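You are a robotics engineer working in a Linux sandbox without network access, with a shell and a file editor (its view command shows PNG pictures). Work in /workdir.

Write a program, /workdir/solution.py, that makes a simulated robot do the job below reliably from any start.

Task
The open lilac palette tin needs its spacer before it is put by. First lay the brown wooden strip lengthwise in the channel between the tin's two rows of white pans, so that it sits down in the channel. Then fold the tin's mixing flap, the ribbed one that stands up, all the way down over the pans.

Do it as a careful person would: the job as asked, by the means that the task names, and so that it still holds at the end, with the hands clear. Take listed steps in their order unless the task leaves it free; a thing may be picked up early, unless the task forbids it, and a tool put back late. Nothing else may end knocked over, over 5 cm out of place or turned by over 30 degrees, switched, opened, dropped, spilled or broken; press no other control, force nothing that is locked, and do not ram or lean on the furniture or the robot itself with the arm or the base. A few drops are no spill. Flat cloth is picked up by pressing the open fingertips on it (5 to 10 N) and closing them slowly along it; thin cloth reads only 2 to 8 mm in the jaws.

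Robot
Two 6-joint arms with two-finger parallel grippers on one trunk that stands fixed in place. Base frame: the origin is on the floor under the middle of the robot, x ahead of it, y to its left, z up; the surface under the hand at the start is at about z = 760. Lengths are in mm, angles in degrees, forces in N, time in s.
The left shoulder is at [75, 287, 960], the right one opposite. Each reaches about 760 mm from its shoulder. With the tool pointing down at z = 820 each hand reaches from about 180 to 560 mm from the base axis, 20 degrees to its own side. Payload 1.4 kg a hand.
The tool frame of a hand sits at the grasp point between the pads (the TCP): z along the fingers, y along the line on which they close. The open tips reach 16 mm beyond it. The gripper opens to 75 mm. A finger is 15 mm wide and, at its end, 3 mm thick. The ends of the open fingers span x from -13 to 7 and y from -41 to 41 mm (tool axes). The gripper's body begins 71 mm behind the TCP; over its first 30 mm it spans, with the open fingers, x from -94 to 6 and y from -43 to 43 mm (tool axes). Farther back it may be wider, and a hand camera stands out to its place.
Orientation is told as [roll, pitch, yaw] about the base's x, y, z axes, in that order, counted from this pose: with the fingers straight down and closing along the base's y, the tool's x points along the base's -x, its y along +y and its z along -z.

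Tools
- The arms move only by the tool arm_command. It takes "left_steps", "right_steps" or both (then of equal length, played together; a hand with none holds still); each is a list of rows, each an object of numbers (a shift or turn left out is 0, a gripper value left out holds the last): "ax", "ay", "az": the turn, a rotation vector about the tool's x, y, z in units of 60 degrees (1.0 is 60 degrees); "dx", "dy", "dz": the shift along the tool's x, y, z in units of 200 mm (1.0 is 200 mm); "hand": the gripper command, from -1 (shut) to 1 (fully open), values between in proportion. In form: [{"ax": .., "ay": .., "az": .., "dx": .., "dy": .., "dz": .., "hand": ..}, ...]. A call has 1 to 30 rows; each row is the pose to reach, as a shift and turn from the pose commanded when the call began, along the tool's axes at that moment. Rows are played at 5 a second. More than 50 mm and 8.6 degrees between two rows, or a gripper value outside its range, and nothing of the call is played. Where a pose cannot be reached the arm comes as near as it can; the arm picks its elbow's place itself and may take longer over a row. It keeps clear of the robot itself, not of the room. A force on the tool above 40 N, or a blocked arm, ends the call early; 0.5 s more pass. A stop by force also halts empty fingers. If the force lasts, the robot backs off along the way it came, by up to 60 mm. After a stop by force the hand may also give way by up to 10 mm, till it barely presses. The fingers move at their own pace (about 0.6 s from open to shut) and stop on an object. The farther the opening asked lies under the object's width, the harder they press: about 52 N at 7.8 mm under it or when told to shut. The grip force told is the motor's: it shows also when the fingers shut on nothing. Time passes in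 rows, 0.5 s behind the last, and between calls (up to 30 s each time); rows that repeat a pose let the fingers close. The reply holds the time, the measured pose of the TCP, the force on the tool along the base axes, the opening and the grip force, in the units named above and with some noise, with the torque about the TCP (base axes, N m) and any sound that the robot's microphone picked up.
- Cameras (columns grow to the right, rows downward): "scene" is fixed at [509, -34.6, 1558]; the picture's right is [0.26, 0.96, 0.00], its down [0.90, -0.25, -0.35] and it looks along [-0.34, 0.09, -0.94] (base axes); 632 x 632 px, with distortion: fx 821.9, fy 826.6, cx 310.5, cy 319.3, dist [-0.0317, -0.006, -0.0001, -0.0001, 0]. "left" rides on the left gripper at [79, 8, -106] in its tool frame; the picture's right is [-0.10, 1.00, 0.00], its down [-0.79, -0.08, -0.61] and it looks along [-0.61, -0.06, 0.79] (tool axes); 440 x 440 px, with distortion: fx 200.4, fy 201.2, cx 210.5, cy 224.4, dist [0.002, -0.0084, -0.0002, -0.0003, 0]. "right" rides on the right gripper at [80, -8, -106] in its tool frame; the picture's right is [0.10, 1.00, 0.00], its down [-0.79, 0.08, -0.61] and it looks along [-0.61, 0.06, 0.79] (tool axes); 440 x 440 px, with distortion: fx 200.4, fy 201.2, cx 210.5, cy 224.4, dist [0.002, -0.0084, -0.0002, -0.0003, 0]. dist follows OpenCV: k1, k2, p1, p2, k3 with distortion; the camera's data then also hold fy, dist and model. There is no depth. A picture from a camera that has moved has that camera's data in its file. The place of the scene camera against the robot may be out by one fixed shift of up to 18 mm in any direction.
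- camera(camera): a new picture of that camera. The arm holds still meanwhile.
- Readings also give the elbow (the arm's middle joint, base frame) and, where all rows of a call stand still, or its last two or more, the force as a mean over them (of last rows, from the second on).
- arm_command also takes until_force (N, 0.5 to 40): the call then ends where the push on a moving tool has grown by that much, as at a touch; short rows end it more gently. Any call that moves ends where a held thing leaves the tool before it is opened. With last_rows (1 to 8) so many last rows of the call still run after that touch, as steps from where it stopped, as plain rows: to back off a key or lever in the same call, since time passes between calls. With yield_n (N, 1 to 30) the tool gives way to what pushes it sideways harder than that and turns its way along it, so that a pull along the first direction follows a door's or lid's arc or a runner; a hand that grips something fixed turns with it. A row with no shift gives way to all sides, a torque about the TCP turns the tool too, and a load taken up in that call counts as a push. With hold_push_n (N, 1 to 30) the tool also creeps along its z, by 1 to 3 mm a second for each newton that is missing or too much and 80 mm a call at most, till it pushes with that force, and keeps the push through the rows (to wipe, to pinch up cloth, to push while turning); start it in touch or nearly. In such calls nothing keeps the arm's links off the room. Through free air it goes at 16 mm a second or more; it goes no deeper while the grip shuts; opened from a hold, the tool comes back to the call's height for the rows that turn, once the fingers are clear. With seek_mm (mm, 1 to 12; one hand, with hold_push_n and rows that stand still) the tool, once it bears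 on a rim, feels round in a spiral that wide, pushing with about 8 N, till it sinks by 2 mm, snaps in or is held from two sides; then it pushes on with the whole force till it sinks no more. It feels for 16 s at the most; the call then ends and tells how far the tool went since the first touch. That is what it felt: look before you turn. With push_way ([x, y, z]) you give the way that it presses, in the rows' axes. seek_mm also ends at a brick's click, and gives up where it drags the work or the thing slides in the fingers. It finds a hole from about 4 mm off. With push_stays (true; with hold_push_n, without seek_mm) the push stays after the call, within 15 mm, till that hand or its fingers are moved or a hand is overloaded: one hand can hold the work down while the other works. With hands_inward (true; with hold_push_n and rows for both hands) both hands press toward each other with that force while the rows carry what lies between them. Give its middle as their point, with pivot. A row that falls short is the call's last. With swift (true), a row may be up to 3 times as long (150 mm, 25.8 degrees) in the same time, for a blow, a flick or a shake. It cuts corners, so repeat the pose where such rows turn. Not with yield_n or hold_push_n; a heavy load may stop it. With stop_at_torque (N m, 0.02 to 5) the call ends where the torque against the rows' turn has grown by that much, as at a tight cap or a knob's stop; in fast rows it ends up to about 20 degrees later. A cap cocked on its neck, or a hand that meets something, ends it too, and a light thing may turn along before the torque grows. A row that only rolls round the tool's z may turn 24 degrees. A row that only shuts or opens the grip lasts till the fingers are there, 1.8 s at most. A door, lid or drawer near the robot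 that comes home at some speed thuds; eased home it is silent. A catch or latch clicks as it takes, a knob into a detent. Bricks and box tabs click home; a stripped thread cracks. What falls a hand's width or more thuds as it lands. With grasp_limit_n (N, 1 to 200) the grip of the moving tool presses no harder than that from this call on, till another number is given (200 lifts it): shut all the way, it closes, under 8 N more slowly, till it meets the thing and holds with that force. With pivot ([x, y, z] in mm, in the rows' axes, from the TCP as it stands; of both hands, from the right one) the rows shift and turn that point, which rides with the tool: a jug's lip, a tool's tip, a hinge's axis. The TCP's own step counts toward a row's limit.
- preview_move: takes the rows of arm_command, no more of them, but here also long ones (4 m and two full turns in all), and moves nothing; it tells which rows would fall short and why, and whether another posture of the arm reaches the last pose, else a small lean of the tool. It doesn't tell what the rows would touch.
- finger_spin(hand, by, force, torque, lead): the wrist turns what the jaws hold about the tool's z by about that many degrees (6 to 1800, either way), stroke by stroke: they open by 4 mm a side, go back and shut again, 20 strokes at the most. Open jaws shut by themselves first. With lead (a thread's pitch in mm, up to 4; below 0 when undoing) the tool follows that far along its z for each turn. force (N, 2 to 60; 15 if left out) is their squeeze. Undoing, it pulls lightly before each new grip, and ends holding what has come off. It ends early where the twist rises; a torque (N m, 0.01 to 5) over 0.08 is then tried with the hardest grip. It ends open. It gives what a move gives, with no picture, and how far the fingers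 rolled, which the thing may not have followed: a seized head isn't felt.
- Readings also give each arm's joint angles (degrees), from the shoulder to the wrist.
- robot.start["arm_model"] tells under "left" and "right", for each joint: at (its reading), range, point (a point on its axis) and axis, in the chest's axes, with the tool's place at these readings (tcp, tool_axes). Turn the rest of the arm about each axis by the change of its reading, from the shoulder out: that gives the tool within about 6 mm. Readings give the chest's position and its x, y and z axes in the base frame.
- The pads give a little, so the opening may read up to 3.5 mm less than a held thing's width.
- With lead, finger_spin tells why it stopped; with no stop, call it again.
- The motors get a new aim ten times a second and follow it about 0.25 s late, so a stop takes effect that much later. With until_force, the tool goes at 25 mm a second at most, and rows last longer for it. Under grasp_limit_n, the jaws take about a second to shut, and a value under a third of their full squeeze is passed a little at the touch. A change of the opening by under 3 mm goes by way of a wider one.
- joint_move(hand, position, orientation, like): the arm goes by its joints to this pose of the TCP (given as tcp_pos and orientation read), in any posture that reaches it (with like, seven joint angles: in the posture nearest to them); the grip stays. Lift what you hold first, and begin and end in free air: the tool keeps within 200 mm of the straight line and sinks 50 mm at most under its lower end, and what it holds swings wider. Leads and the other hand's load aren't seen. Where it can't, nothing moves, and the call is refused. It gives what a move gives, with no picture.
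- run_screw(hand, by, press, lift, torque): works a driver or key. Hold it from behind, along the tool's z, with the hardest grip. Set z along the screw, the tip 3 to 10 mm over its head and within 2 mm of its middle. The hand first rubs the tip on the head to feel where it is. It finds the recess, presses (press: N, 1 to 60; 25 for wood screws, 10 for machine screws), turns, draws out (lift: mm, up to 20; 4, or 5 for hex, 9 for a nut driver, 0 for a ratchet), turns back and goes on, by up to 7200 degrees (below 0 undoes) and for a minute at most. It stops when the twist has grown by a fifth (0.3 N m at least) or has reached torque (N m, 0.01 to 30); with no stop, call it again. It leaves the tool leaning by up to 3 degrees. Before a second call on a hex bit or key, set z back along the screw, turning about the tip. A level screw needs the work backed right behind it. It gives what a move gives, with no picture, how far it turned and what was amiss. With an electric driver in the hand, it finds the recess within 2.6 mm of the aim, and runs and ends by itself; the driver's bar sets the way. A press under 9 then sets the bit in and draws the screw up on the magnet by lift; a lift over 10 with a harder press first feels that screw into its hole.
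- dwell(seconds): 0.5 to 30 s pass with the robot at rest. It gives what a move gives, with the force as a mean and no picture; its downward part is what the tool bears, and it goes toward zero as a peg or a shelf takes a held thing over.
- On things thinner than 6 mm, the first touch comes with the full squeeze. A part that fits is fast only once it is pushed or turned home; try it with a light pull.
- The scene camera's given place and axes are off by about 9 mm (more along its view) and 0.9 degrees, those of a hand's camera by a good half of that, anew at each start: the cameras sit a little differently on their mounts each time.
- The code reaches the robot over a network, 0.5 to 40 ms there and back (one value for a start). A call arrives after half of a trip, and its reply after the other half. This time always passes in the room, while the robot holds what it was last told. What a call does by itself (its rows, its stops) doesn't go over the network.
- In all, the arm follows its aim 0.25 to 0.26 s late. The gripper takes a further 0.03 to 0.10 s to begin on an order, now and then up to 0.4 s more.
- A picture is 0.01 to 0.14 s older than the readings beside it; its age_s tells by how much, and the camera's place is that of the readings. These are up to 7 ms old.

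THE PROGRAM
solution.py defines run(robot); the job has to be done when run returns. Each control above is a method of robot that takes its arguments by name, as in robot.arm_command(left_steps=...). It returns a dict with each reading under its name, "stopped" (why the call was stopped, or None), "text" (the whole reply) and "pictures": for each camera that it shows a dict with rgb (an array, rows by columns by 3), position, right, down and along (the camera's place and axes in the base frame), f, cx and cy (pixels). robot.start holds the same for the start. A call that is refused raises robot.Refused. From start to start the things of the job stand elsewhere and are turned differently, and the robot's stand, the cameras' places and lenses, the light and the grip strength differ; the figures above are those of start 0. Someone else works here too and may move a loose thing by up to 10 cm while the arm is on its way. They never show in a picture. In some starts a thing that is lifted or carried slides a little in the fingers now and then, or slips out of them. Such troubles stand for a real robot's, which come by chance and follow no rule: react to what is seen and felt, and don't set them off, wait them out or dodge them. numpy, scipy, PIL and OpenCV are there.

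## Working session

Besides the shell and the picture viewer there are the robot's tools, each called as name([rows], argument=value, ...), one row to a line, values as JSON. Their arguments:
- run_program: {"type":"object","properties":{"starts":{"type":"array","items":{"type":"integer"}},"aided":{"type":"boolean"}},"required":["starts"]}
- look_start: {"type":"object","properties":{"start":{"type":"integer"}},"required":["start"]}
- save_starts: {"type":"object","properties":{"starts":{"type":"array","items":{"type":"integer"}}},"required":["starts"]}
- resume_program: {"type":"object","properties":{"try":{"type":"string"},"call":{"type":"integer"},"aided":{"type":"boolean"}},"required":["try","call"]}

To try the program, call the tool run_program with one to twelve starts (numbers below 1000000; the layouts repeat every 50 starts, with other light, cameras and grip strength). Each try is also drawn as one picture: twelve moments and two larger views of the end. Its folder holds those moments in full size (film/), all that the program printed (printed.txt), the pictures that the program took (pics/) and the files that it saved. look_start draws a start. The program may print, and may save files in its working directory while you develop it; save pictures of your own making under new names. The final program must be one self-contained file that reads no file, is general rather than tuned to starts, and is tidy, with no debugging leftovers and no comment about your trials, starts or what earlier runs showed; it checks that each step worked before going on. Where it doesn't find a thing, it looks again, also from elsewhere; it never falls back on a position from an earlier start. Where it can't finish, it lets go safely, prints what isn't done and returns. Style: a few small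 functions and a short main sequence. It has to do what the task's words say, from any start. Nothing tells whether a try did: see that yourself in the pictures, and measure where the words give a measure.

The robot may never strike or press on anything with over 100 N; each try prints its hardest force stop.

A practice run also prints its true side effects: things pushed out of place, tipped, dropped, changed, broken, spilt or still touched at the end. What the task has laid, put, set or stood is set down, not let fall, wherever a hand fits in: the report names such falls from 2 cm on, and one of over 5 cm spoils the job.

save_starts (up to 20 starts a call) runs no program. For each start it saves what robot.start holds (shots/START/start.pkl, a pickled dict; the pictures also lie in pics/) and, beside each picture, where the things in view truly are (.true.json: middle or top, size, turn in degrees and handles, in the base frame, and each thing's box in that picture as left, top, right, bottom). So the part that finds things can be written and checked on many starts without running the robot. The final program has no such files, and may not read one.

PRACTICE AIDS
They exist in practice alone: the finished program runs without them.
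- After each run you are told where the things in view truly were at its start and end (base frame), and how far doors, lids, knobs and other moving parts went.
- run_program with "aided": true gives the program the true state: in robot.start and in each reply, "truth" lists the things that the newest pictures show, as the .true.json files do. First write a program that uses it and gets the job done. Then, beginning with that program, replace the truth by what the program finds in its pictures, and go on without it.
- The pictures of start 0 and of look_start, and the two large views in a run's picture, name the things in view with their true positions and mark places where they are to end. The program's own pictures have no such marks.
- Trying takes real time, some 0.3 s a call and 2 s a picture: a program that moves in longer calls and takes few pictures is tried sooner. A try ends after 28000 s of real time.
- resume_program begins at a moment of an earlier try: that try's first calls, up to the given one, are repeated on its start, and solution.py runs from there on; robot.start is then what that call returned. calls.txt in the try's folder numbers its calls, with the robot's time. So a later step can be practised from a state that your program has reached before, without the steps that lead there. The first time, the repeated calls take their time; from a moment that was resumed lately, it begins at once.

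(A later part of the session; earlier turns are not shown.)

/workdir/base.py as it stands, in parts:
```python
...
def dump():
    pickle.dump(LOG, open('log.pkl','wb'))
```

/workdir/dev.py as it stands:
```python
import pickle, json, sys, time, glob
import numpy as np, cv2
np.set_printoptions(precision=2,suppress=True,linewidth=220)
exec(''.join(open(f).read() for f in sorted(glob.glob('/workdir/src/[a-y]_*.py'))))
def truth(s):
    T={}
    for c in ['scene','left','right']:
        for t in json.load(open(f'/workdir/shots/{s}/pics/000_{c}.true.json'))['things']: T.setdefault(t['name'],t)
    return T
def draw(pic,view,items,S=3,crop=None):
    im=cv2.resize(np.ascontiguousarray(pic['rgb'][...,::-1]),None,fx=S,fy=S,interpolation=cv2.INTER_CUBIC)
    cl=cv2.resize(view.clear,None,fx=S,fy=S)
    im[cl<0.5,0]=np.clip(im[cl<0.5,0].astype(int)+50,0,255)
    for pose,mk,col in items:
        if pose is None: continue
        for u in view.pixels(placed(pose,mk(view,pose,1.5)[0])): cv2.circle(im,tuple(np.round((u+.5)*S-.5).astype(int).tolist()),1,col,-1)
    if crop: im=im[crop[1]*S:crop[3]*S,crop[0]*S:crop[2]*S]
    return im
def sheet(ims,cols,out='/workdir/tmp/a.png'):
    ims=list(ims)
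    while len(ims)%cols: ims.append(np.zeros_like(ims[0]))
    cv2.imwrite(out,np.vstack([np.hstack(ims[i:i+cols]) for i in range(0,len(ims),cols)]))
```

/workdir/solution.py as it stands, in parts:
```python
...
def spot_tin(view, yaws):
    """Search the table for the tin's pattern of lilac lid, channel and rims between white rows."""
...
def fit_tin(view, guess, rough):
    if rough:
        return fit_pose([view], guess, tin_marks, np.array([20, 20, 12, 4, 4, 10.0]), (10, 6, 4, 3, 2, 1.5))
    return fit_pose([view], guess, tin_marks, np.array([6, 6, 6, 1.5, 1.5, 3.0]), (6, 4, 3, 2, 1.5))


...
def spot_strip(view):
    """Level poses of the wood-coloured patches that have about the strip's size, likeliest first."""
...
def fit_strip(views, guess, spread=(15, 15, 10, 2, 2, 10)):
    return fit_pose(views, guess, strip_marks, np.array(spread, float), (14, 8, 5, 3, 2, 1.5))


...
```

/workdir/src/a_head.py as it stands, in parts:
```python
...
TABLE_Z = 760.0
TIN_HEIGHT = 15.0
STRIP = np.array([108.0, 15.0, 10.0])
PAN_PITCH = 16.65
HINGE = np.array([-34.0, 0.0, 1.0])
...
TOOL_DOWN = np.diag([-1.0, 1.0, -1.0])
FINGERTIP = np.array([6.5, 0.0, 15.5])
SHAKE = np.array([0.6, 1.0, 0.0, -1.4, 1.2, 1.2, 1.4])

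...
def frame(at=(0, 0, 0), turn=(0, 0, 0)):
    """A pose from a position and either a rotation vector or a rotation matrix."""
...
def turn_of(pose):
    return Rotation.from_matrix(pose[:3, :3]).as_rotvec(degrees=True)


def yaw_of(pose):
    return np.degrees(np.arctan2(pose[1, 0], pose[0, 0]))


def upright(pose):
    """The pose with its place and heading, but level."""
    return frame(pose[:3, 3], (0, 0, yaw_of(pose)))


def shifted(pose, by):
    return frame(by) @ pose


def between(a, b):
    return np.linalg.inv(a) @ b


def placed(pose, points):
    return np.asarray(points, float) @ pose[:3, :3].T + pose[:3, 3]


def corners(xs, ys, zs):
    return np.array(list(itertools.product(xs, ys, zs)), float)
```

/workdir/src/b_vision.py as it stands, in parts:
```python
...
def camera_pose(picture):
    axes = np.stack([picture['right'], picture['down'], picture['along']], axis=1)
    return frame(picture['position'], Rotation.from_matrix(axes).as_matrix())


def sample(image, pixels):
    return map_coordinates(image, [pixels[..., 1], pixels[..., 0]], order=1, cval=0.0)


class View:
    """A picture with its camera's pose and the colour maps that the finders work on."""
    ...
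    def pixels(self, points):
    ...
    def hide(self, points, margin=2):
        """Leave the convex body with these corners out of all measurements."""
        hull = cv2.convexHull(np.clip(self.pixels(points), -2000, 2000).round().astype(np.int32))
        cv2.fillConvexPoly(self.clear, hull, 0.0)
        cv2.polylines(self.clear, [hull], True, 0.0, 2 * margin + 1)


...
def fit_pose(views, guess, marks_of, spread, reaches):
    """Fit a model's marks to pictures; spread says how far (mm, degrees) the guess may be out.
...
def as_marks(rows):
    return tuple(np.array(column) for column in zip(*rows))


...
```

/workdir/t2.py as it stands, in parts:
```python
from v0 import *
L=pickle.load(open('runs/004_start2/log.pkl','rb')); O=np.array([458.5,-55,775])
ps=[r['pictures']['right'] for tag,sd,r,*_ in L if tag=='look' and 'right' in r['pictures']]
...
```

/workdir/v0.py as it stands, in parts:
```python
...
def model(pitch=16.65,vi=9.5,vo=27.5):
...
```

View /workdir/tmp/a.png

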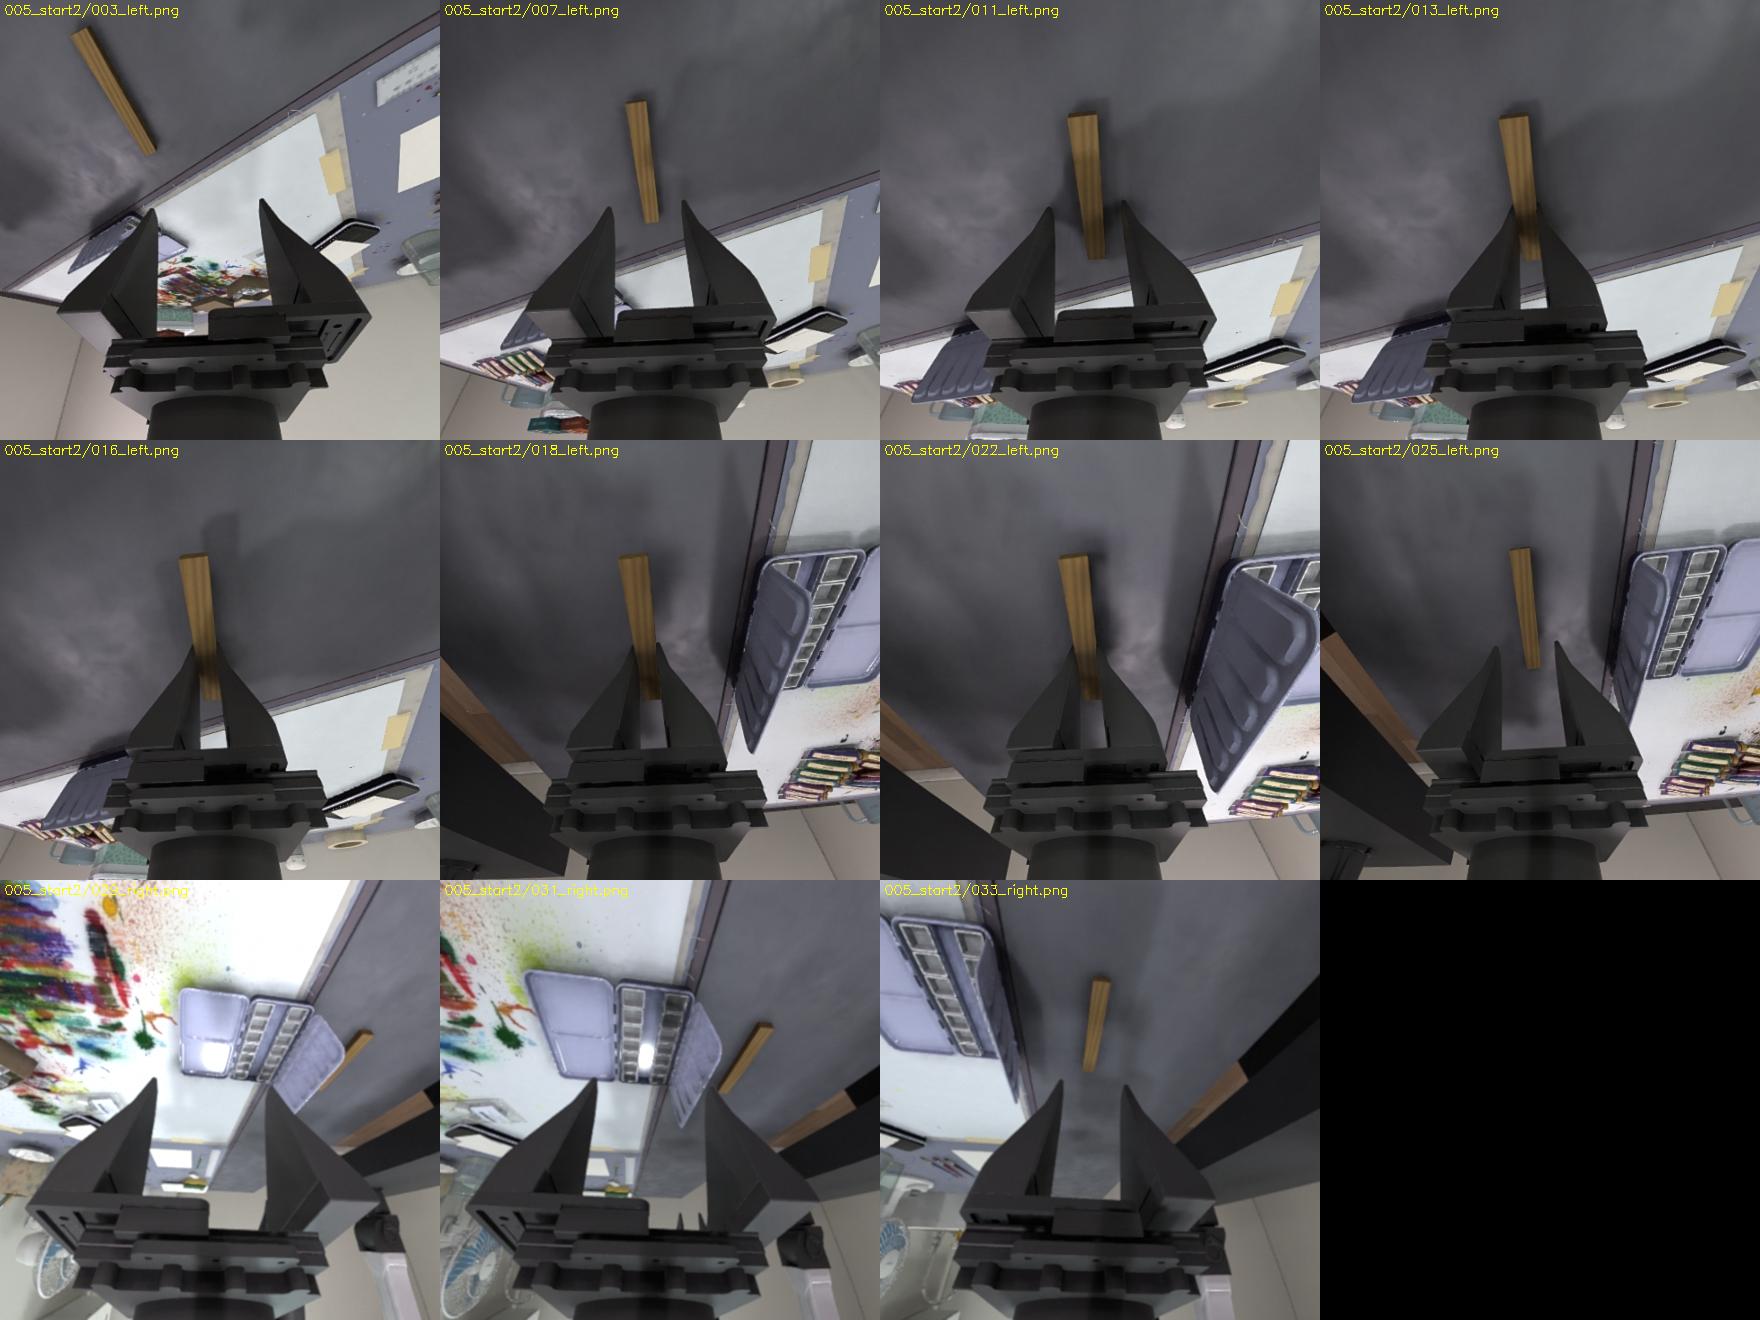

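View /workdir/tmp/b.png

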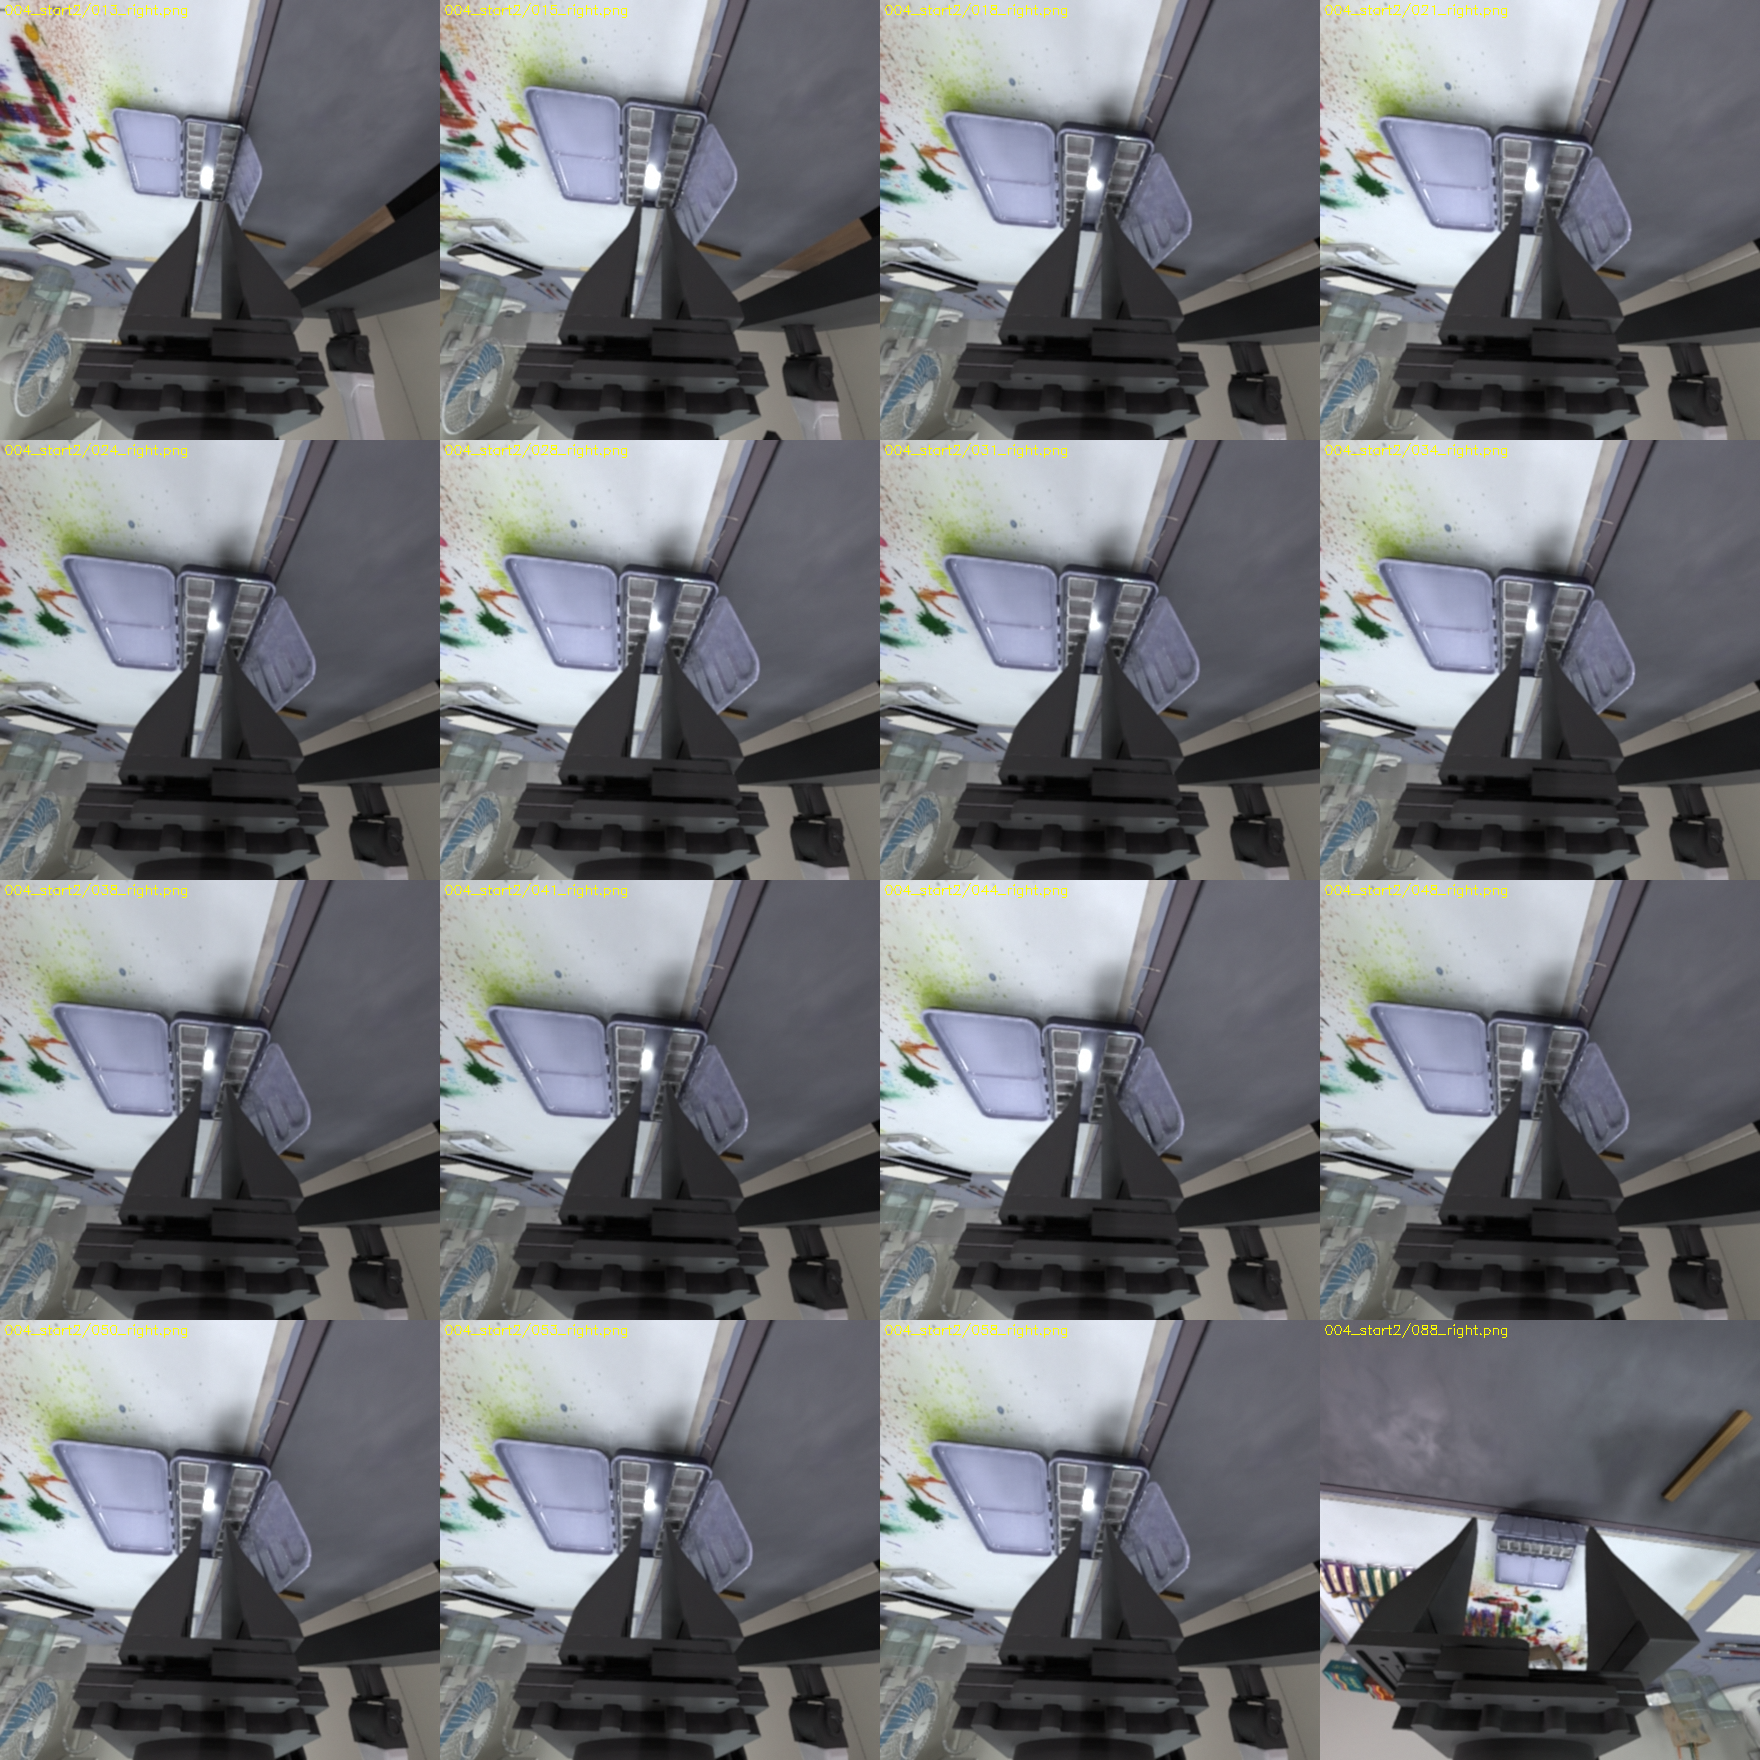

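```bash
cd /workdir; python3 -c "
import pickle,numpy as np
np.set_printoptions(precision=2,suppress=True,linewidth=200)
d=pickle.load(open('shots/0/start.pkl','rb'))
for k,v in d['arm_model']['right'].items(): print(k,np.array(v).tolist() if k!='x' else v)
print(d.keys())
for s in range(0,40):
    d=pickle.load(open(f'shots/{s}/start.pkl','rb'))
    if s<8: print(s,d['left_tcp_pos'],d['left_orientation'],d['right_tcp_pos'],d['right_orientation'],d['chest position'],d['left_grip_width'])
"
python3 - <<'E'
from dev import *
for s in range(40):
    T=truth(s)
    a=T.get('pan rack channel',{}).get('top'); b=T.get('wooden strip',{})
    print(s,a,b.get('centre'),b.get('yaw'),end=' | ' if s%2==0 else '\n')
E
```

```text
at [30.96, 15.54, 0.0, 92.41, 72.1, 89.66, 30.8]
range [[-148.0, 173.0], [-88.0, 118.0], [0.0, 0.0], [2.0, 175.0], [-88.0, 88.0], [2.0, 178.0], [-118.0, 118.0]]
point [[60.0, -300.0, -40.9], [77.1, -289.7, 0.0], [77.1, -289.7, 0.0], [137.8, -253.3, 254.3], [353.5, -123.9, 235.9], [387.3, -103.6, 161.9], [353.3, -123.8, 126.6]]
axis [[0.0, 0.0, 1.0], [-0.5145, 0.8575, 0.0], [0.0, 0.0, 0.0], [-0.5145, 0.8575, 0.0], [-0.5145, 0.8575, 0.0], [-0.8575, -0.5145, 0.001], [-0.0039, 0.0046, -1.0]]
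slides [False, False, False, False, False, False, False]
tcp [308.8, -123.3, -4.2]
tool_axes [[-1.0, -0.0029, 0.0039], [-0.0029, 1.0, 0.0046], [-0.0039, 0.0046, -1.0]]
dict_keys(['stopped', 'text', 'time_s', 'left_tcp_pos', 'left_orientation', 'left_force', 'left_torque', 'left_grip_width', 'left_gripper_force', 'left_joint angles', 'left_elbow', 'right_tcp_pos', 'right_orientation', 'right_force', 'right_torque', 'right_grip_width', 'right_gripper_force', 'right_joint angles', 'right_elbow', 'chest position', 'chest axes', 'pictures', 'arm_model'])
0 [257.6, 86.4, 1013.1] [-0.5, 0.1, -0.2] [308.7, -123.5, 955.9] [0.3, 0.2, 0.2] [-0.0, 0.0, 959.9] 75.4
1 [321.9, 85.2, 957.4] [-0.7, -0.1, -0.3] [318.9, -231.4, 956.0] [0.4, -0.1, 0.0] [-0.0, -0.1, 959.9] 75.0
2 [357.4, 168.5, 957.0] [0.3, -0.3, -0.1] [286.1, -170.3, 1012.1] [0.5, -0.1, 0.0] [0.1, 0.2, 960.2] 75.2
3 [268.0, 58.4, 992.0] [-0.1, -0.5, -0.1] [282.7, -176.5, 1000.8] [0.3, 0.3, -0.2] [0.1, -0.1, 960.0] 74.9
4 [324.2, 83.4, 956.7] [0.2, -0.4, -0.1] [293.3, -159.6, 989.1] [0.6, -0.2, -0.1] [0.1, -0.2, 960.1] 75.0
5 [310.9, 119.7, 956.8] [-0.4, -0.1, -0.1] [353.3, -175.5, 956.0] [0.3, -0.1, -0.1] [0.0, 0.0, 959.9] 75.0
6 [315.0, 107.3, 956.3] [0.1, 0.1, -0.2] [309.4, -122.5, 954.9] [0.6, 0.0, 0.0] [0.1, -0.1, 960.0] 75.2
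7 [313.1, 112.5, 957.0] [-0.6, 0.0, -0.2] [307.4, -127.9, 956.6] [0.6, -0.1, 0.2] [-0.0, 0.0, 959.9] 75.3
0 [409.0, -55.0, 765.0] [343.0, 111.0, 766.0] -154.0 | 1 [409.0, -105.0, 765.0] [308.0, 50.0, 765.0] -127.0
2 [459.0, -55.0, 765.0] [322.0, 123.0, 765.0] -19.0 | 3 [459.0, -105.0, 765.0] [370.0, 84.0, 765.0] 149.0
4 [409.0, -55.0, 765.0] [307.0, 108.0, 765.0] -51.0 | 5 [459.0, -55.0, 765.0] [366.0, 128.0, 765.0] -31.0
6 [509.0, -55.0, 765.0] [407.0, 116.0, 765.0] 54.0 | 7 [409.0, -55.0, 765.0] [333.0, 111.0, 765.0] 175.0
8 [459.0, -105.0, 765.0] [401.0, 70.0, 766.0] -52.0 | 9 [459.0, -55.0, 765.0] [382.0, 110.0, 765.0] -5.0
10 [459.0, -55.0, 765.0] [341.0, 137.0, 765.0] 127.0 | 11 [509.0, -55.0, 765.0] [448.0, 126.0, 766.0] 43.0
12 [509.0, -5.0, 765.0] [412.0, 163.0, 765.0] 38.0 | 13 [509.0, -55.0, 765.0] [386.0, 107.0, 765.0] 159.0
14 [409.0, -5.0, 765.0] [314.0, 168.0, 765.0] 150.0 | 15 [509.0, -105.0, 765.0] [375.0, 54.0, 765.0] 28.0
16 [509.0, -55.0, 765.0] [429.0, 108.0, 765.0] -11.0 | 17 [409.0, -5.0, 765.0] [315.0, 157.0, 765.0] 19.0
18 [509.0, -55.0, 765.0] [384.0, 135.0, 765.0] -61.0 | 19 [459.0, -105.0, 765.0] [378.0, 67.0, 765.0] -79.0
20 [409.0, -55.0, 765.0] [330.0, 101.0, 765.0] 18.0 | 21 [459.0, -105.0, 765.0] [368.0, 53.0, 765.0] -32.0
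22 [459.0, -55.0, 765.0] [340.0, 102.0, 765.0] 124.0 | 23 [409.0, -55.0, 765.0] [372.0, 136.0, 766.0] 101.0
24 [459.0, -55.0, 765.0] [368.0, 106.0, 765.0] -34.0 | 25 [409.0, -55.0, 765.0] [359.0, 136.0, 766.0] -123.0
26 [409.0, -105.0, 765.0] [302.0, 84.0, 765.0] -86.0 | 27 [509.0, -5.0, 765.0] [377.0, 184.0, 765.0] -28.0
28 [459.0, -55.0, 765.0] [331.0, 139.0, 765.0] 68.0 | 29 [459.0, -55.0, 765.0] [378.0, 123.0, 765.0] 175.0
30 [409.0, -5.0, 765.0] [315.0, 153.0, 765.0] -179.0 | 31 [459.0, -55.0, 765.0] [376.0, 139.0, 765.0] 146.0
32 [409.0, -55.0, 765.0] [359.0, 114.0, 765.0] -106.0 | 33 [459.0, -5.0, 765.0] [395.0, 187.0, 765.0] 122.0
34 [459.0, -55.0, 765.0] [359.0, 123.0, 765.0] -88.0 | 35 [409.0, -5.0, 765.0] [285.0, 156.0, 765.0] -164.0
36 [409.0, -105.0, 765.0] [312.0, 89.0, 765.0] 100.0 | 37 [459.0, -105.0, 765.0] [345.0, 57.0, 765.0] -1.0
38 [459.0, -5.0, 765.0] [410.0, 156.0, 766.0] -60.0 | 39 [459.0, -105.0, 765.0] [423.0, 89.0, 766.0] -104.0
```

```bash
cd /workdir; python3 - <<'E'
import re
s=open('src/a_head.py').read()
s=s.replace("PAN_PITCH = 16.65","PAN_PITCH = 16.67").replace("FINGERTIP = np.array([6.5, 0.0, 15.5])","FINGERTIP = np.array([5.3, 0.0, 15.8])")
s+='''

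def gap(a, b):
    """How far two poses lie apart, in mm and in degrees."""
    return np.linalg.norm(a[:3, 3] - b[:3, 3]), np.linalg.norm(turn_of(between(a, b)))


def straight(poses, step, turn_step):
    """Evenly spaced poses on the straight lines from the first pose through the others."""
    path = []
    for a, b in zip(poses, poses[1:]):
        shift, turn = b[:3, 3] - a[:3, 3], turn_of(between(a, b))
        count = int(np.max(np.divide(gap(a, b), (step, turn_step)))) + 1
        path += [shifted(a, shift * t) @ frame(turn=turn * t) for t in np.arange(1, count + 1) / count]
    return path
'''
open('src/a_head.py','w').write(s)
E
cat > src/c_hand.py <<'E'

# ---------------------------------------------------------------- the hands

def tool_in_hand(lean):
    """The tool's pose in the hand frame when it leans this far towards its camera."""
    return frame(turn=(0, lean, 0)) @ frame(turn=np.diag([1.0, -1.0, -1.0])) @ frame(-FINGERTIP)


def hand_parts(opening):
    """Corners of the two fingers and of the gripper's body, in the tool frame."""
    fingers = [np.r_[corners((-5, 7), (opening / 2, opening / 2 + 3), (16,)),
                     corners((-80, 7), (opening / 2, opening / 2 + 26), (-54, -66))] * (1, s, 1) for s in (-1, 1)]
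    return fingers + [corners((-94, 7), (-50, 50), (-64, -130))]


def finger_marks(opening):
    """Points on the fingers' outline as their camera sees it, in the tool frame."""
    outside = np.array([(8, 1.4, 11), (7.85, 5.95, -14), (8, 19.6, -47)]) + (0, opening / 2, 0)
    inside = np.array([(0, -1, 15), (-13.8, -1.2, 0), (-35, 0.2, -24)]) + (0, opening / 2, 0)
    rows = [((5.3, opening / 2 + 1, 16), (0, 1, 0), (0, 0, 1))] * 3
    for line, out in ((outside, 1), (inside, -1)):
        rows += [(a + (b - a) * t, (b - a) / 30, (0, out, 0))
                 for a, b in zip(line, line[1:]) for t in np.arange(0.1, 1, 0.2)]
    return as_marks([(*np.multiply(row, (1, s, 1)), 'dark') for row in rows for s in (-1, 1)])


def find_mount(picture, told, opening):
    """The camera's true pose on the tool, from where it sees the fingers."""
    view, marks = View(picture, told), finger_marks(opening)
    shifts = corners(*[np.arange(-16, 16.1, 2)] * 3)[:, None]
    outside, inside = (sample(view.light, view.pixels(marks[0] + s * marks[2] + shifts)) for s in (1.5, -1.5))
    guess = frame(shifts[np.clip(outside - inside, -0.3, 0.3).mean(axis=1).argmax(), 0])
    tool, share = fit_pose([view], guess, lambda *_: marks, np.array([5, 5, 5, 0.4, 0.4, 0.4]), (5, 3, 2, 1.5))
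    return between(tool, told), share


class Hand:
    """One arm, steered in poses that are corrected by what its camera has shown."""

    def __init__(self, robot, side):
        self.robot, self.side = robot, side
        self.model = {key: np.array(value) for key, value in robot.start['arm_model'][side].items()}
        self.chest = frame(robot.start['chest position'], np.transpose(robot.start['chest axes']))
        self.sag = np.zeros(3)
        self.read(robot.start)
        self.aim = self.told
        picture = robot.start['pictures'][side]
        self.told_mount = between(self.told, camera_pose(picture))
        self.mount, self.mount_share = find_mount(picture, self.told_mount, self.opening)

    def read(self, reply):
        turn = Rotation.from_euler('xyz', reply[self.side + '_orientation'], degrees=True).as_matrix()
        self.told = frame(reply[self.side + '_tcp_pos'], turn @ TOOL_DOWN)
        self.joints = np.array(reply[self.side + '_joint angles'])
        self.opening = reply[self.side + '_grip_width']

    def bearing(self, pose):
        """The axes of the arm's upright plane when the tool is at this pose."""
        x, y, _ = pose[:3, 3] - placed(self.chest, self.model['point'][0])
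        return Rotation.from_euler('z', np.arctan2(y, x)).as_matrix()

    def sagged(self, pose, way=1):
        """A pose of the motors as the tool truly takes it, or with way -1 the reverse."""
        return frame(pose[:3, 3], way * self.bearing(pose) @ self.sag) @ frame(turn=pose[:3, :3])

    @property
    def pose(self):
        return self.sagged(self.told)

    def level_by(self, seen):
        """Learn the arm's sag from a level thing's seeming tilt; returns the thing's corrected pose."""
        in_tool = between(self.pose, seen)
        self.sag = self.sag + self.bearing(self.pose).T @ np.degrees(np.cross(seen[:3, 2], (0, 0, 1)))
        return self.pose @ in_tool

    def tool_at(self, joints):
        """The tool's pose at these joint angles, and how it shifts and turns with each of them."""
        pose, axes, points = self.chest, [], []
        for angle, axis, point in zip(joints - self.model['at'], self.model['axis'], self.model['point']):
            axes.append(pose[:3, :3] @ axis)
            points.append(placed(pose, point))
            pose = pose @ frame(point, angle * axis) @ frame(-point)
        pose = pose @ frame(self.model['tcp'], self.model['tool_axes'].T)
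        return pose, np.c_[np.radians(np.cross(axes, pose[:3, 3] - points)), axes].T

    def joints_for(self, pose):
        """The joint angles for a pose, or None if it is near the end of the arm's reach."""
        goal, (low, high) = self.sagged(pose, -1), self.model['range'].T
        joints = np.array([0, 30, 0, 80, 60, 90, 0.0])
        for _ in range(25):
            now, slopes = self.tool_at(joints)
            miss = np.r_[goal[:3, 3] - now[:3, 3], turn_of(goal @ np.linalg.inv(now))]
            if np.abs(miss).max() < 0.5:
                roomy = np.all((np.minimum(joints - low, high - joints) > 4) | (low == high))
                return joints if roomy and joints[3] > 35 else None
            change = np.linalg.lstsq(slopes, miss, rcond=1e-3)[0]
            joints = joints + change * min(1, 25 / np.abs(change).max())
            joints[6] = (joints[6] + 180) % 360 - 180
        return None

    def play(self, poses, opening=None, **options):
        """Run through poses at five a second; False if the arm was stopped or fell short."""
        aims = [self.sagged(pose, -1) for pose in poses]
        steps = [between(self.aim, aim) for aim in aims]
        rows = [dict(zip(('dx', 'dy', 'dz', 'ax', 'ay', 'az'), np.r_[step[:3, 3] / 200, turn_of(step) / 60].tolist()))
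                for step in steps]
        if opening is not None:
            rows = [dict(row, hand=opening / 37.5 - 1) for row in rows]
        reply = self.robot.arm_command(**{self.side + '_steps': rows}, **options)
        self.read(reply)
        done = not reply['stopped'] and 'out of reach' not in reply['text']
        self.aim = aims[-1] if done else self.told
        return done

    def move(self, *poses, opening=None, step=30.0):
        """Go through the poses on straight lines, step mm a row at the most."""
        path = straight([self.sagged(self.aim), *poses], step, 7.0)
        return all(self.play(path[i:i + 15], opening) for i in range(0, len(path), 15))

    def settle(self, pose, size=1.0, step=15.0):
        """Come to the pose with a fading shake of all joints, so that their friction leaves no offset."""
        path = straight([self.sagged(self.aim), pose], step, 4.0)[:-1]
        here = self.tool_at(self.joints)[0]
        path += [pose @ between(here, self.tool_at(self.joints + s * SHAKE)[0])
                 for s in size * np.linspace(1, 0, 11) * (-1) ** np.arange(11)]
        done = all(self.play(path[i:i + 30]) for i in range(0, len(path), 30))
        self.aim = self.told
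        return done

    def grip(self, opening):
        self.play([self.sagged(self.aim)] * 2, opening)

    def touch_down(self, most):
        """Sink in small steps until the fingertips rest on something; False if they never do."""
        for _ in range(int(most / 4)):
            height = self.told[2, 3]
            done = self.move(shifted(self.sagged(self.aim), (0, 0, -4)))
            if not done or (height - self.told[2, 3] < 1 and self.told[2, 3] - self.aim[2, 3] > 9):
                return True
        return False

    def look(self):
        picture = self.robot.camera(camera=self.side)['pictures'][self.side]
        self.told = camera_pose(picture) @ np.linalg.inv(self.told_mount)
        view = View(picture, self.pose @ self.mount)
        for part in hand_parts(self.opening):
            view.hide(placed(self.pose, part))
        return view
E
cat > t7.py <<'E'
from dev import *
class R: pass
r=R(); r.start=pickle.load(open('shots/0/start.pkl','rb'))
t=time.time(); A=Hand(r,'right'); L=Hand(r,'left'); print(time.time()-t, A.mount[:3,3],A.told_mount[:3,3],A.mount_share)
t=time.time()
for x in (409,459,509):
  for y in (-5,-55,-105):
    tin=frame((x,y,775))
    print(x,y,end=': ')
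    for p,lean in [((0,-15,0),20),((0,-15,60),20),((0,-40,90),20),((0,-150,20),20),((-115,-150,20),20),((-115,0,-10),20),((-115,0,90),20),((-70,0,50),20),((-70,0,100),20),((20,0,5),20)]:
        q=A.joints_for(tin@frame(p,(0,0,-90))@tool_in_hand(lean))
        print('--' if q is None else '%d/%d/%d'%(q[3],q[4],q[6]),end=' ')
    q=L.joints_for(tin@frame((-115,20,-12),(0,0,90))@tool_in_hand(0));q2=L.joints_for(tin@frame((-115,20,-12),(0,0,90))@tool_in_hand(15))
    print(q,q2)
print(time.time()-t)
for s in range(40):
    b=truth(s).get('wooden strip'); out=[]
    for end in (0,180):
        g=frame(b['centre'],(0,0,b['yaw']+end))@frame((15,0,0))@tool_in_hand(20)
        q=[A.joints_for(shifted(g,(0,0,h))) for h in (0,70)]
        out.append('--' if any(x is None for x in q) else '%d/%d/%d'%tuple(q[1][[3,4,6]]))
    for end in (0,180):
        g=frame(b['centre'],(0,0,b['yaw']+end))@tool_in_hand(10)
        q=[L.joints_for(shifted(g,(0,0,h))) for h in (0,70)]
        out.append('--' if any(x is None for x in q) else '%d/%d/%d'%tuple(q[1][[3,4,6]]))
    print(s,*out,end=' | ' if s%3<2 else '\n')
E
python3 t7.py
```

```text
0.40497565269470215 [  76.49   -9.23 -104.5 ] [  79.     -6.77 -106.36] 0.9347826086956522
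409 -5: 89/35/-51 83/46/-51 84/51/-53 106/37/-68 135/25/-59 114/20/-38 104/40/-38 99/36/-43 93/47/-43 79/40/-51 [ 55.01  41.91  -0.    94.82  43.27  90.   -34.98] [ 50.66  31.81  -0.   111.37  25.11  80.56 -38.36]
409 -55: 97/33/-56 92/44/-56 92/50/-60 109/38/-76 138/28/-70 123/17/-43 113/40/-43 109/35/-48 102/45/-48 89/38/-56 [ 58.66  50.18   0.    79.4   50.42  90.   -31.33] [ 55.11  38.61   0.    99.48  29.5   81.49 -33.96]
409 -105: 104/32/-63 99/44/-63 97/51/-67 110/41/-84 139/32/-82 131/16/-50 120/41/-50 116/35/-55 109/46/-55 96/36/-62 [ 61.68  60.84  -0.    58.89  60.26  90.   -28.3 ] [ 58.75  46.45   0.    85.21  35.43  82.29 -30.37]
459 -5: 72/44/-54 65/55/-54 66/59/-57 91/43/-71 123/29/-64 103/25/-43 93/45/-43 87/42/-47 80/52/-47 59/51/-54 [ 49.64  47.79  -0.    83.89  48.32  90.   -40.35] [ 45.13  37.74  -0.   100.89  30.61  79.48 -43.86]
459 -55: 82/41/-60 76/52/-60 75/57/-63 94/45/-78 126/31/-73 112/23/-49 102/44/-49 96/40/-53 90/50/-53 71/47/-59 [ 53.53  56.66  -0.    66.99  56.34  90.   -36.46] [ 49.75  44.49   0.    88.73  35.21  80.38 -39.26]
459 -105: 89/40/-66 83/51/-66 81/57/-69 95/47/-85 128/35/-83 120/22/-56 110/44/-56 103/40/-59 97/50/-59 79/45/-65 [ 56.81  70.2    0.    40.43  69.37  90.   -33.17] [ 53.62  52.64   0.    73.5   41.68  81.18 -35.43]
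509 -5: 48/57/-57 36/69/-57 38/73/-60 72/52/-73 110/35/-67 90/32/-48 80/51/-48 71/50/-51 63/60/-51 -- [ 45.02  55.32  -0.    69.57  55.1   90.01 -44.96] [ 40.52  44.82   0.    88.01  37.28  78.66 -48.48]
509 -55: 61/52/-63 53/63/-63 53/68/-65 75/53/-79 113/36/-75 100/30/-53 90/49/-53 81/47/-57 74/57/-57 45/60/-62 [ 49.    66.1    0.    48.56  65.34  90.01 -40.99] [ 45.13  51.75  -0.    75.1   42.39  79.49 -43.87]
509 -105: 69/49/-68 63/60/-68 61/66/-71 77/55/-86 114/39/-84 107/28/-60 97/48/-60 89/46/-63 82/56/-63 57/56/-67 None [ 49.09  61.08   0.    57.21  50.25  80.25 -39.92]
0.5035910606384277
0 72/46/29 -- 108/45/56 -- | 1 100/32/1 -- 105/52/95 105/49/-78 | 2 -- 52/69/80 -- 114/38/14
3 51/71/85 39/82/-102 96/44/3 -- | 4 67/60/-72 -- -- 115/38/-12 | 5 -- -- -- 104/41/-1
6 -- 54/51/-3 93/56/-95 93/53/79 | 7 63/58/63 -- 110/40/27 -- | 8 46/73/-83 -- -- 85/48/-17
9 -- 49/63/58 -- 98/44/24 | 10 -- 41/71/-71 112/39/-21 -- | 11 -- -- 82/63/-110 81/56/64
12 -- -- -- 97/48/56 | 13 37/74/74 -- 96/44/9 -- | 14 -- -- 122/36/-2 --
15 -- 83/39/20 91/59/-112 90/52/63 | 16 -- -- -- 84/49/15 | 17 -- 56/56/42 -- 120/40/45
18 -- -- -- 101/44/-32 | 19 71/52/-53 -- -- 91/48/-40 | 20 -- 76/46/38 -- 109/43/51
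21 56/75/-103 66/64/84 -- 91/46/6 | 22 -- 61/62/-71 107/41/-19 -- | 23 -- 45/62/-47 104/45/-48 --
24 -- -- -- 101/42/-1 | 25 61/48/-1 -- 108/49/82 108/50/-91 | 26 88/41/-36 -- -- 112/41/-41
27 -- -- -- 108/40/-7 | 28 -- 67/45/-9 115/46/-78 115/49/95 | 29 42/67/59 -- 101/43/22 --
30 49/64/61 -- 120/38/28 -- | 31 -- -- 103/41/-6 -- | 32 68/46/-19 -- 105/53/103 105/48/-71
33 -- -- 104/43/-37 -- | 34 60/52/-37 -- -- 106/45/-54 | 35 61/55/48 -- 126/39/45 --
36 -- 82/44/-43 111/41/-37 -- | 37 -- 82/47/53 -- 98/45/37 | 38 -- -- -- 96/46/-35
39 55/53/-29 -- 84/61/104 83/56/-71 | 
```

```bash
cd /workdir; python3 - <<'E'
s=open('src/a_head.py').read()
s=s.replace("""SHAKE = np""","""LEAN = 20.0
GRIP_OFFSET = 8.0
CARRY_HEIGHT = 12.0
SHAKE = np""")
open('src/a_head.py','w').write(s)
s=open('src/c_hand.py').read()
s=s.replace('''def tool_in_hand(lean):
    """The tool's pose in the hand frame when it leans this far towards its camera."""
    return frame(turn=(0, lean, 0)) @ frame(turn=np.diag([1.0, -1.0, -1.0])) @ frame(-FINGERTIP)
''','''def tool_pose(tips, heading, lean=LEAN):
    """The tool's pose with the fingertips at a point, leaning towards its camera at this heading."""
    return frame(tips, (0, 0, heading)) @ frame(turn=(0, lean, 0)) @ frame(turn=(180, 0, 0)) @ frame(-FINGERTIP)
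''')
open('src/c_hand.py','w').write(s)
E
cat > src/d_job.py <<'E'

# ---------------------------------------------------------------- finding things

class Stuck(Exception):
    """The job cannot be taken further."""


def park(hand):
    """Lift the hand over everything on the table and bring it to its own side."""
    side = 1 if hand.side == 'left' else -1
    up = shifted(hand.pose, (0, 0, max(0, TABLE_Z + 135 - hand.pose[2, 3])))
    hand.move(up)
    hand.move(tool_pose((300, 370 * side, TABLE_Z + 175), 180 - 30 * side, 10))


def lookouts(robot, hands):
    """Views of the table: the scene camera's first, then the hands' from several places."""
    yield View(robot.camera(camera='scene')['pictures']['scene'])
    for x, y, heading in ((400, 60, -130), (400, 200, -160), (330, -20, -100), (430, 330, 180)):
        for hand, side in zip(hands, (1, -1)):
            hand.move(tool_pose((x, y * side, TABLE_Z + 160), -heading * side))
            view = hand.look()
            park(hand)
            yield view


def find_tin(robot, hands):
    """The tin's pose as the right hand sees it from close by."""
    right = hands[1]
    for view in lookouts(robot, hands):
        tin, share = fit_tin(view, spot_tin(view, range(-40, 41, 8)), rough=True)
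        if share > 0.4:
            tin = shifted(upright(tin), (0, 0, TABLE_Z + TIN_HEIGHT - tin[2, 3]))
            right.move(tin @ tool_pose((-10, -45, 110), -90), opening=75)
            view = right.look()
            tin, share = fit_tin(view, spot_tin(view, yaw_of(tin) + np.arange(-12, 13, 4)), rough=True)
            park(right)
            if share > 0.6:
                return tin
    raise Stuck('the tin was not found')


def strip_in(view):
    """The strip's pose in this view, or None."""
    fits = [fit_strip([view], guess) for guess in spot_strip(view)[:3]]
    return next((pose for pose, share in fits if share > 0.65), None)
E
cat > exp1.py <<'E'
def run(robot):
    T={t['name']:t for t in robot.start['truth']}
    L=Hand(robot,'left'); A=Hand(robot,'right'); hands=(L,A)
    park(L); park(A)
    v=View(robot.camera(camera='scene')['pictures']['scene'])
    tin,q=fit_tin(v, spot_tin(v, range(-40, 41, 8)), rough=True); S=strip_in(v)
    tin = shifted(upright(tin), (0, 0, TABLE_Z + TIN_HEIGHT - tin[2, 3]))
    A.move(tin @ tool_pose((-10, -45, 100), -90), opening=75); v=A.look()
    tin,q=fit_tin(v, spot_tin(v, yaw_of(tin) + np.arange(-12, 13, 4)), rough=True); tin=A.level_by(tin); print('sag',A.sag)
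    A.move(tin @ tool_pose((-10, -20, 85), -90)); v=A.look(); tin,q=fit_tin(v,tin,False); tin=upright(A.level_by(tin)); print('sag',A.sag)
    S=frame(T['wooden strip']['centre'],(0,0,T['wooden strip']['yaw']))
    def pick(H,S,depth):
        G=[upright(S)@frame(turn=(0,0,e)) for e in (0,180)]
        G=[g for g in G if H.joints_for(g@tool_pose((8,0,0),0)) is not None]
        S=G[0]
        H.move(S@tool_pose((8,0,130),0),opening=36); H.move(S@tool_pose((8,0,60),0)); 
        s=strip_in(H.look()); S=s if s[:3,0]@S[:3,0]>0 else s@frame(turn=(0,0,180))
        H.settle(upright(S)@tool_pose((8,0,20),0)); S,q=fit_strip([H.look()],S)
        g=upright(S)@tool_pose((8,0,0),0)
        H.settle(g); S,q=fit_strip([H.look()],S); g=upright(S)@tool_pose((8,0,-5),0); print('vision says table at tcp z',g[2,3])
        print('touch',H.touch_down(28),H.pose[2,3]); z=H.pose[2,3]; g[2,3]=z+10-depth
        fit_strip([H.look()],S)
        H.settle(g); S,q=fit_strip([H.look()],S); print('strip in hand',placed(tool_pose((0,0,0),0)@np.linalg.inv(H.pose),S[:3,3]))
        H.grip(0); held=between(H.pose,S)
        H.move(shifted(H.pose,(0,0,30)),step=10); S,q=fit_strip([H.look()],H.pose@held)
        return between(H.pose,S)
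    if not any(A.joints_for(S@frame(turn=(0,0,e))@tool_pose((8,0,0),0)) is not None for e in (0,180)):
        park(A); pick(L,S,8)
        st=tin@tool_pose((-125,30,-13),90)
        L.move(tin@tool_pose((-125,170,12),90),shifted(st,(0,0,25))); L.settle(st); L.grip(36); L.move(shifted(st,(0,0,60))); park(L)
        S=tin@frame((-125,22,-10),(0,0,-90))
    held=pick(A,S,5.5)
    A.move(tin@tool_pose((-125,20,18),-90),tin@tool_pose((-115,-150,18),-90),tin@tool_pose((0,-150,18),-90),tin@tool_pose((0,-8,18),-90))
    def measure(tin,held):
        v=A.look(); S,q=fit_strip([v],A.pose@held,(4,2,2,.5,2,1)); held=between(A.pose,S)
        v.hide(placed(S,corners(*np.c_[-STRIP/2,STRIP/2])))
        tin,q=fit_tin(v,tin,False); e=between(tin,S)
        print('   strip ends in tin',placed(e,[(54,0,0),(-54,0,0)]).ravel(),'tips',placed(between(tin,A.pose),FINGERTIP))
        return tin,held
    for h,size in ((13,1),(10,.8),(9,.8),(5.5,.6)):
        tin,held=measure(tin,held)
        A.settle(tin@frame((0,0,h),(0,0,-90))@np.linalg.inv(held),size)
    tin,held=measure(tin,held)
    g=tin@frame((0,0,0),(0,0,-90))@np.linalg.inv(held); tips=placed(between(tin,g),FINGERTIP)[2]
    A.settle(shifted(g,(0,0,1-tips)),.6); tin,held=measure(tin,held)
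    A.grip(21); A.look(); A.move(shifted(A.pose,(0,0,40))); A.look()
    A.move(tin@tool_pose((-10,-30,90),-90),opening=75); v=A.look(); tin,q=fit_tin(v,tin,False)
    A.move(tin@tool_pose((-75,-20,90),-90),opening=0); A.move(tin@tool_pose((-68,-20,45),-90)); A.look()
    def at(a,r=48,n=8):
        c,s=np.cos(np.radians(a)),np.sin(np.radians(a))
        return tin@tool_pose(HINGE+(r*c-n*s,-20,r*s+n*c),-90)
    A.move(at(100),at(85),at(70),step=5); A.look(); A.move(at(55),at(40),step=5); A.look(); A.move(at(25),at(10),at(0),step=5); A.look()
    A.touch_down(24); print('tips',placed(between(tin,A.pose),FINGERTIP)); A.look()
    A.move(shifted(A.pose,(0,0,40))); A.move(tin@tool_pose((-10,-45,100),-90),opening=75); A.look()
    A.move(tin@tool_pose((0,-100,20),-90)); A.look()
    park(A); robot.camera(camera='scene')
E
cat > src/z_debug.py <<'E'



# ---- development only
import pickle as _pk, time as _tm
np.set_printoptions(precision=1, suppress=True, linewidth=200)
_LOG = []
_FITS = []
class _Spy:
    def __init__(s, robot):
        s._r = robot; s.start = robot.start; s.Refused = robot.Refused
        _LOG.append(('start', {}, robot.start, None))
    def __getattr__(s, name):
        f = getattr(s._r, name)
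        def call(**kw):
            r = f(**kw)
            _LOG.append((name, kw, r, None))
            if name != 'camera':
                side = 'left' if 'left_steps' in kw or kw.get('hand') == 'left' else 'right'
                extra = [l for l in r['text'].split('\n') if not l.startswith(('left_', 'right_', 'chest', 'time_s', 'left joints', 'right joints'))]
                print('   [%d]' % (len(_LOG) - 1), side[0], r['time_s'], r[side + '_tcp_pos'], r[side + '_orientation'], 'F', r[side + '_force'], 'w', r[side + '_grip_width'], r['stopped'] or '', extra or '')
            else:
                for p in r['pictures'].values(): p['call'] = len(_LOG) - 1
                print('   [%d] picture' % (len(_LOG) - 1), kw['camera'], [(t.get('centre'), t.get('yaw'), t.get('tilt'), t.get('now')) for t in r.get('truth', []) if t['name'] in ('wooden strip', 'mixing flap')])
            return r
        return call
_init = View.__init__
def _init2(self, picture, pose=None):
    _init(self, picture, pose); self.call = picture.get('call', 0); self.name = [k for k, p in _LOG[self.call][2]['pictures'].items() if p is picture][0]
View.__init__ = _init2
_look = Hand.look
def _look2(self):
    v = _look(self)
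    _LOG[-1] = _LOG[-1][:3] + (dict(pose=self.pose, cam=v.pose, opening=self.opening, sag=self.sag, joints=self.joints),)
    return v
Hand.look = _look2
_fit = fit_pose
def fit_pose(views, guess, marks_of, spread, reaches):
    pose, share = _fit(views, guess, marks_of, spread, reaches)
    name = getattr(marks_of, '__name__', '?')
    e = Rotation.from_matrix(pose[:3, :3]).as_euler('xyz', degrees=True)
    print('      fit', name, pose[:3, 3], e, '%.2f' % share)
    for v in views:
        _FITS.append(dict(call=v.call, camera=v.name, name=name, guess=guess, pose=pose, share=share, cam=v.pose, clear=np.packbits(v.clear > 0.5), spread=spread, reaches=reaches,
                          pixels=v.pixels(placed(pose, marks_of(v, pose, reaches[-1])[0]))))
    return pose, share
_run = run
def run(robot):
    try:
        _run(_Spy(robot))
    finally:
        print('cpu', _tm.process_time())
        _pk.dump((_LOG, _FITS), open('log.pkl', 'wb'))
E
cat > show.py <<'E'
"""show.py run scale cols [crop=..] calls... : pictures with the fits drawn"""
import sys,pickle,glob,cv2,numpy as np
ims=[]; sc=float(sys.argv[1]); cols=int(sys.argv[2]); crop=None; plain=False
for a in sys.argv[3:]:
    if a.startswith('crop='): crop=list(map(int,a[5:].split(','))); continue
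    if a=='plain': plain=True; continue
    run,calls=a.split(':'); d=sorted(glob.glob(f'/workdir/runs/{run}'))[-1]
    L,F=pickle.load(open(d+'/log.pkl','rb'))
    allc=[i for i,e in enumerate(L) if e[0]=='camera']
    if calls=='all': calls=allc
    elif '-' in calls: lo,hi=map(int,calls.split('-')); calls=[c for c in allc if lo<=c<=hi]
    else: calls=list(map(int,calls.split(',')))
    for c in calls:
        p=list(L[c][2]['pictures'].values())[0]; k=sc*440/p['rgb'].shape[0]
        im=cv2.resize(np.ascontiguousarray(p['rgb'][...,::-1]),(int(440*sc),)*2,interpolation=cv2.INTER_CUBIC if k>1 else cv2.INTER_AREA); txt=f'{d.split("/")[-1]} {c}'
        for f in F:
            if f['call']==c:
                txt+=' %s %.2f'%(f['name'][:3],f['share'])
                if not plain:
                  for u in f['pixels']:
                    u=np.round((u+.5)*k-.5).astype(int)
                    if np.abs(u).max()<5000: cv2.circle(im,tuple(u.tolist()),1 if sc>1.6 else 0,(0,0,255) if f['name'][:3]=='tin' else (0,255,0),-1)
        if crop: im=im[int(crop[1]*sc):int(crop[3]*sc),int(crop[0]*sc):int(crop[2]*sc)].copy()
        cv2.putText(im,txt,(3,13),0,0.42,(0,0,0),3); cv2.putText(im,txt,(3,13),0,0.42,(0,255,255),1); ims.append(im)
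while len(ims)%cols: ims.append(np.zeros_like(ims[0]))
cv2.imwrite('/workdir/tmp/a.png',np.vstack([np.hstack(ims[i:i+cols]) for i in range(0,len(ims),cols)]))
E
cat src/[a-d]_*.py exp1.py src/z_debug.py > solution.py; python3 -m py_compile solution.py
```

```text
(no output)
```

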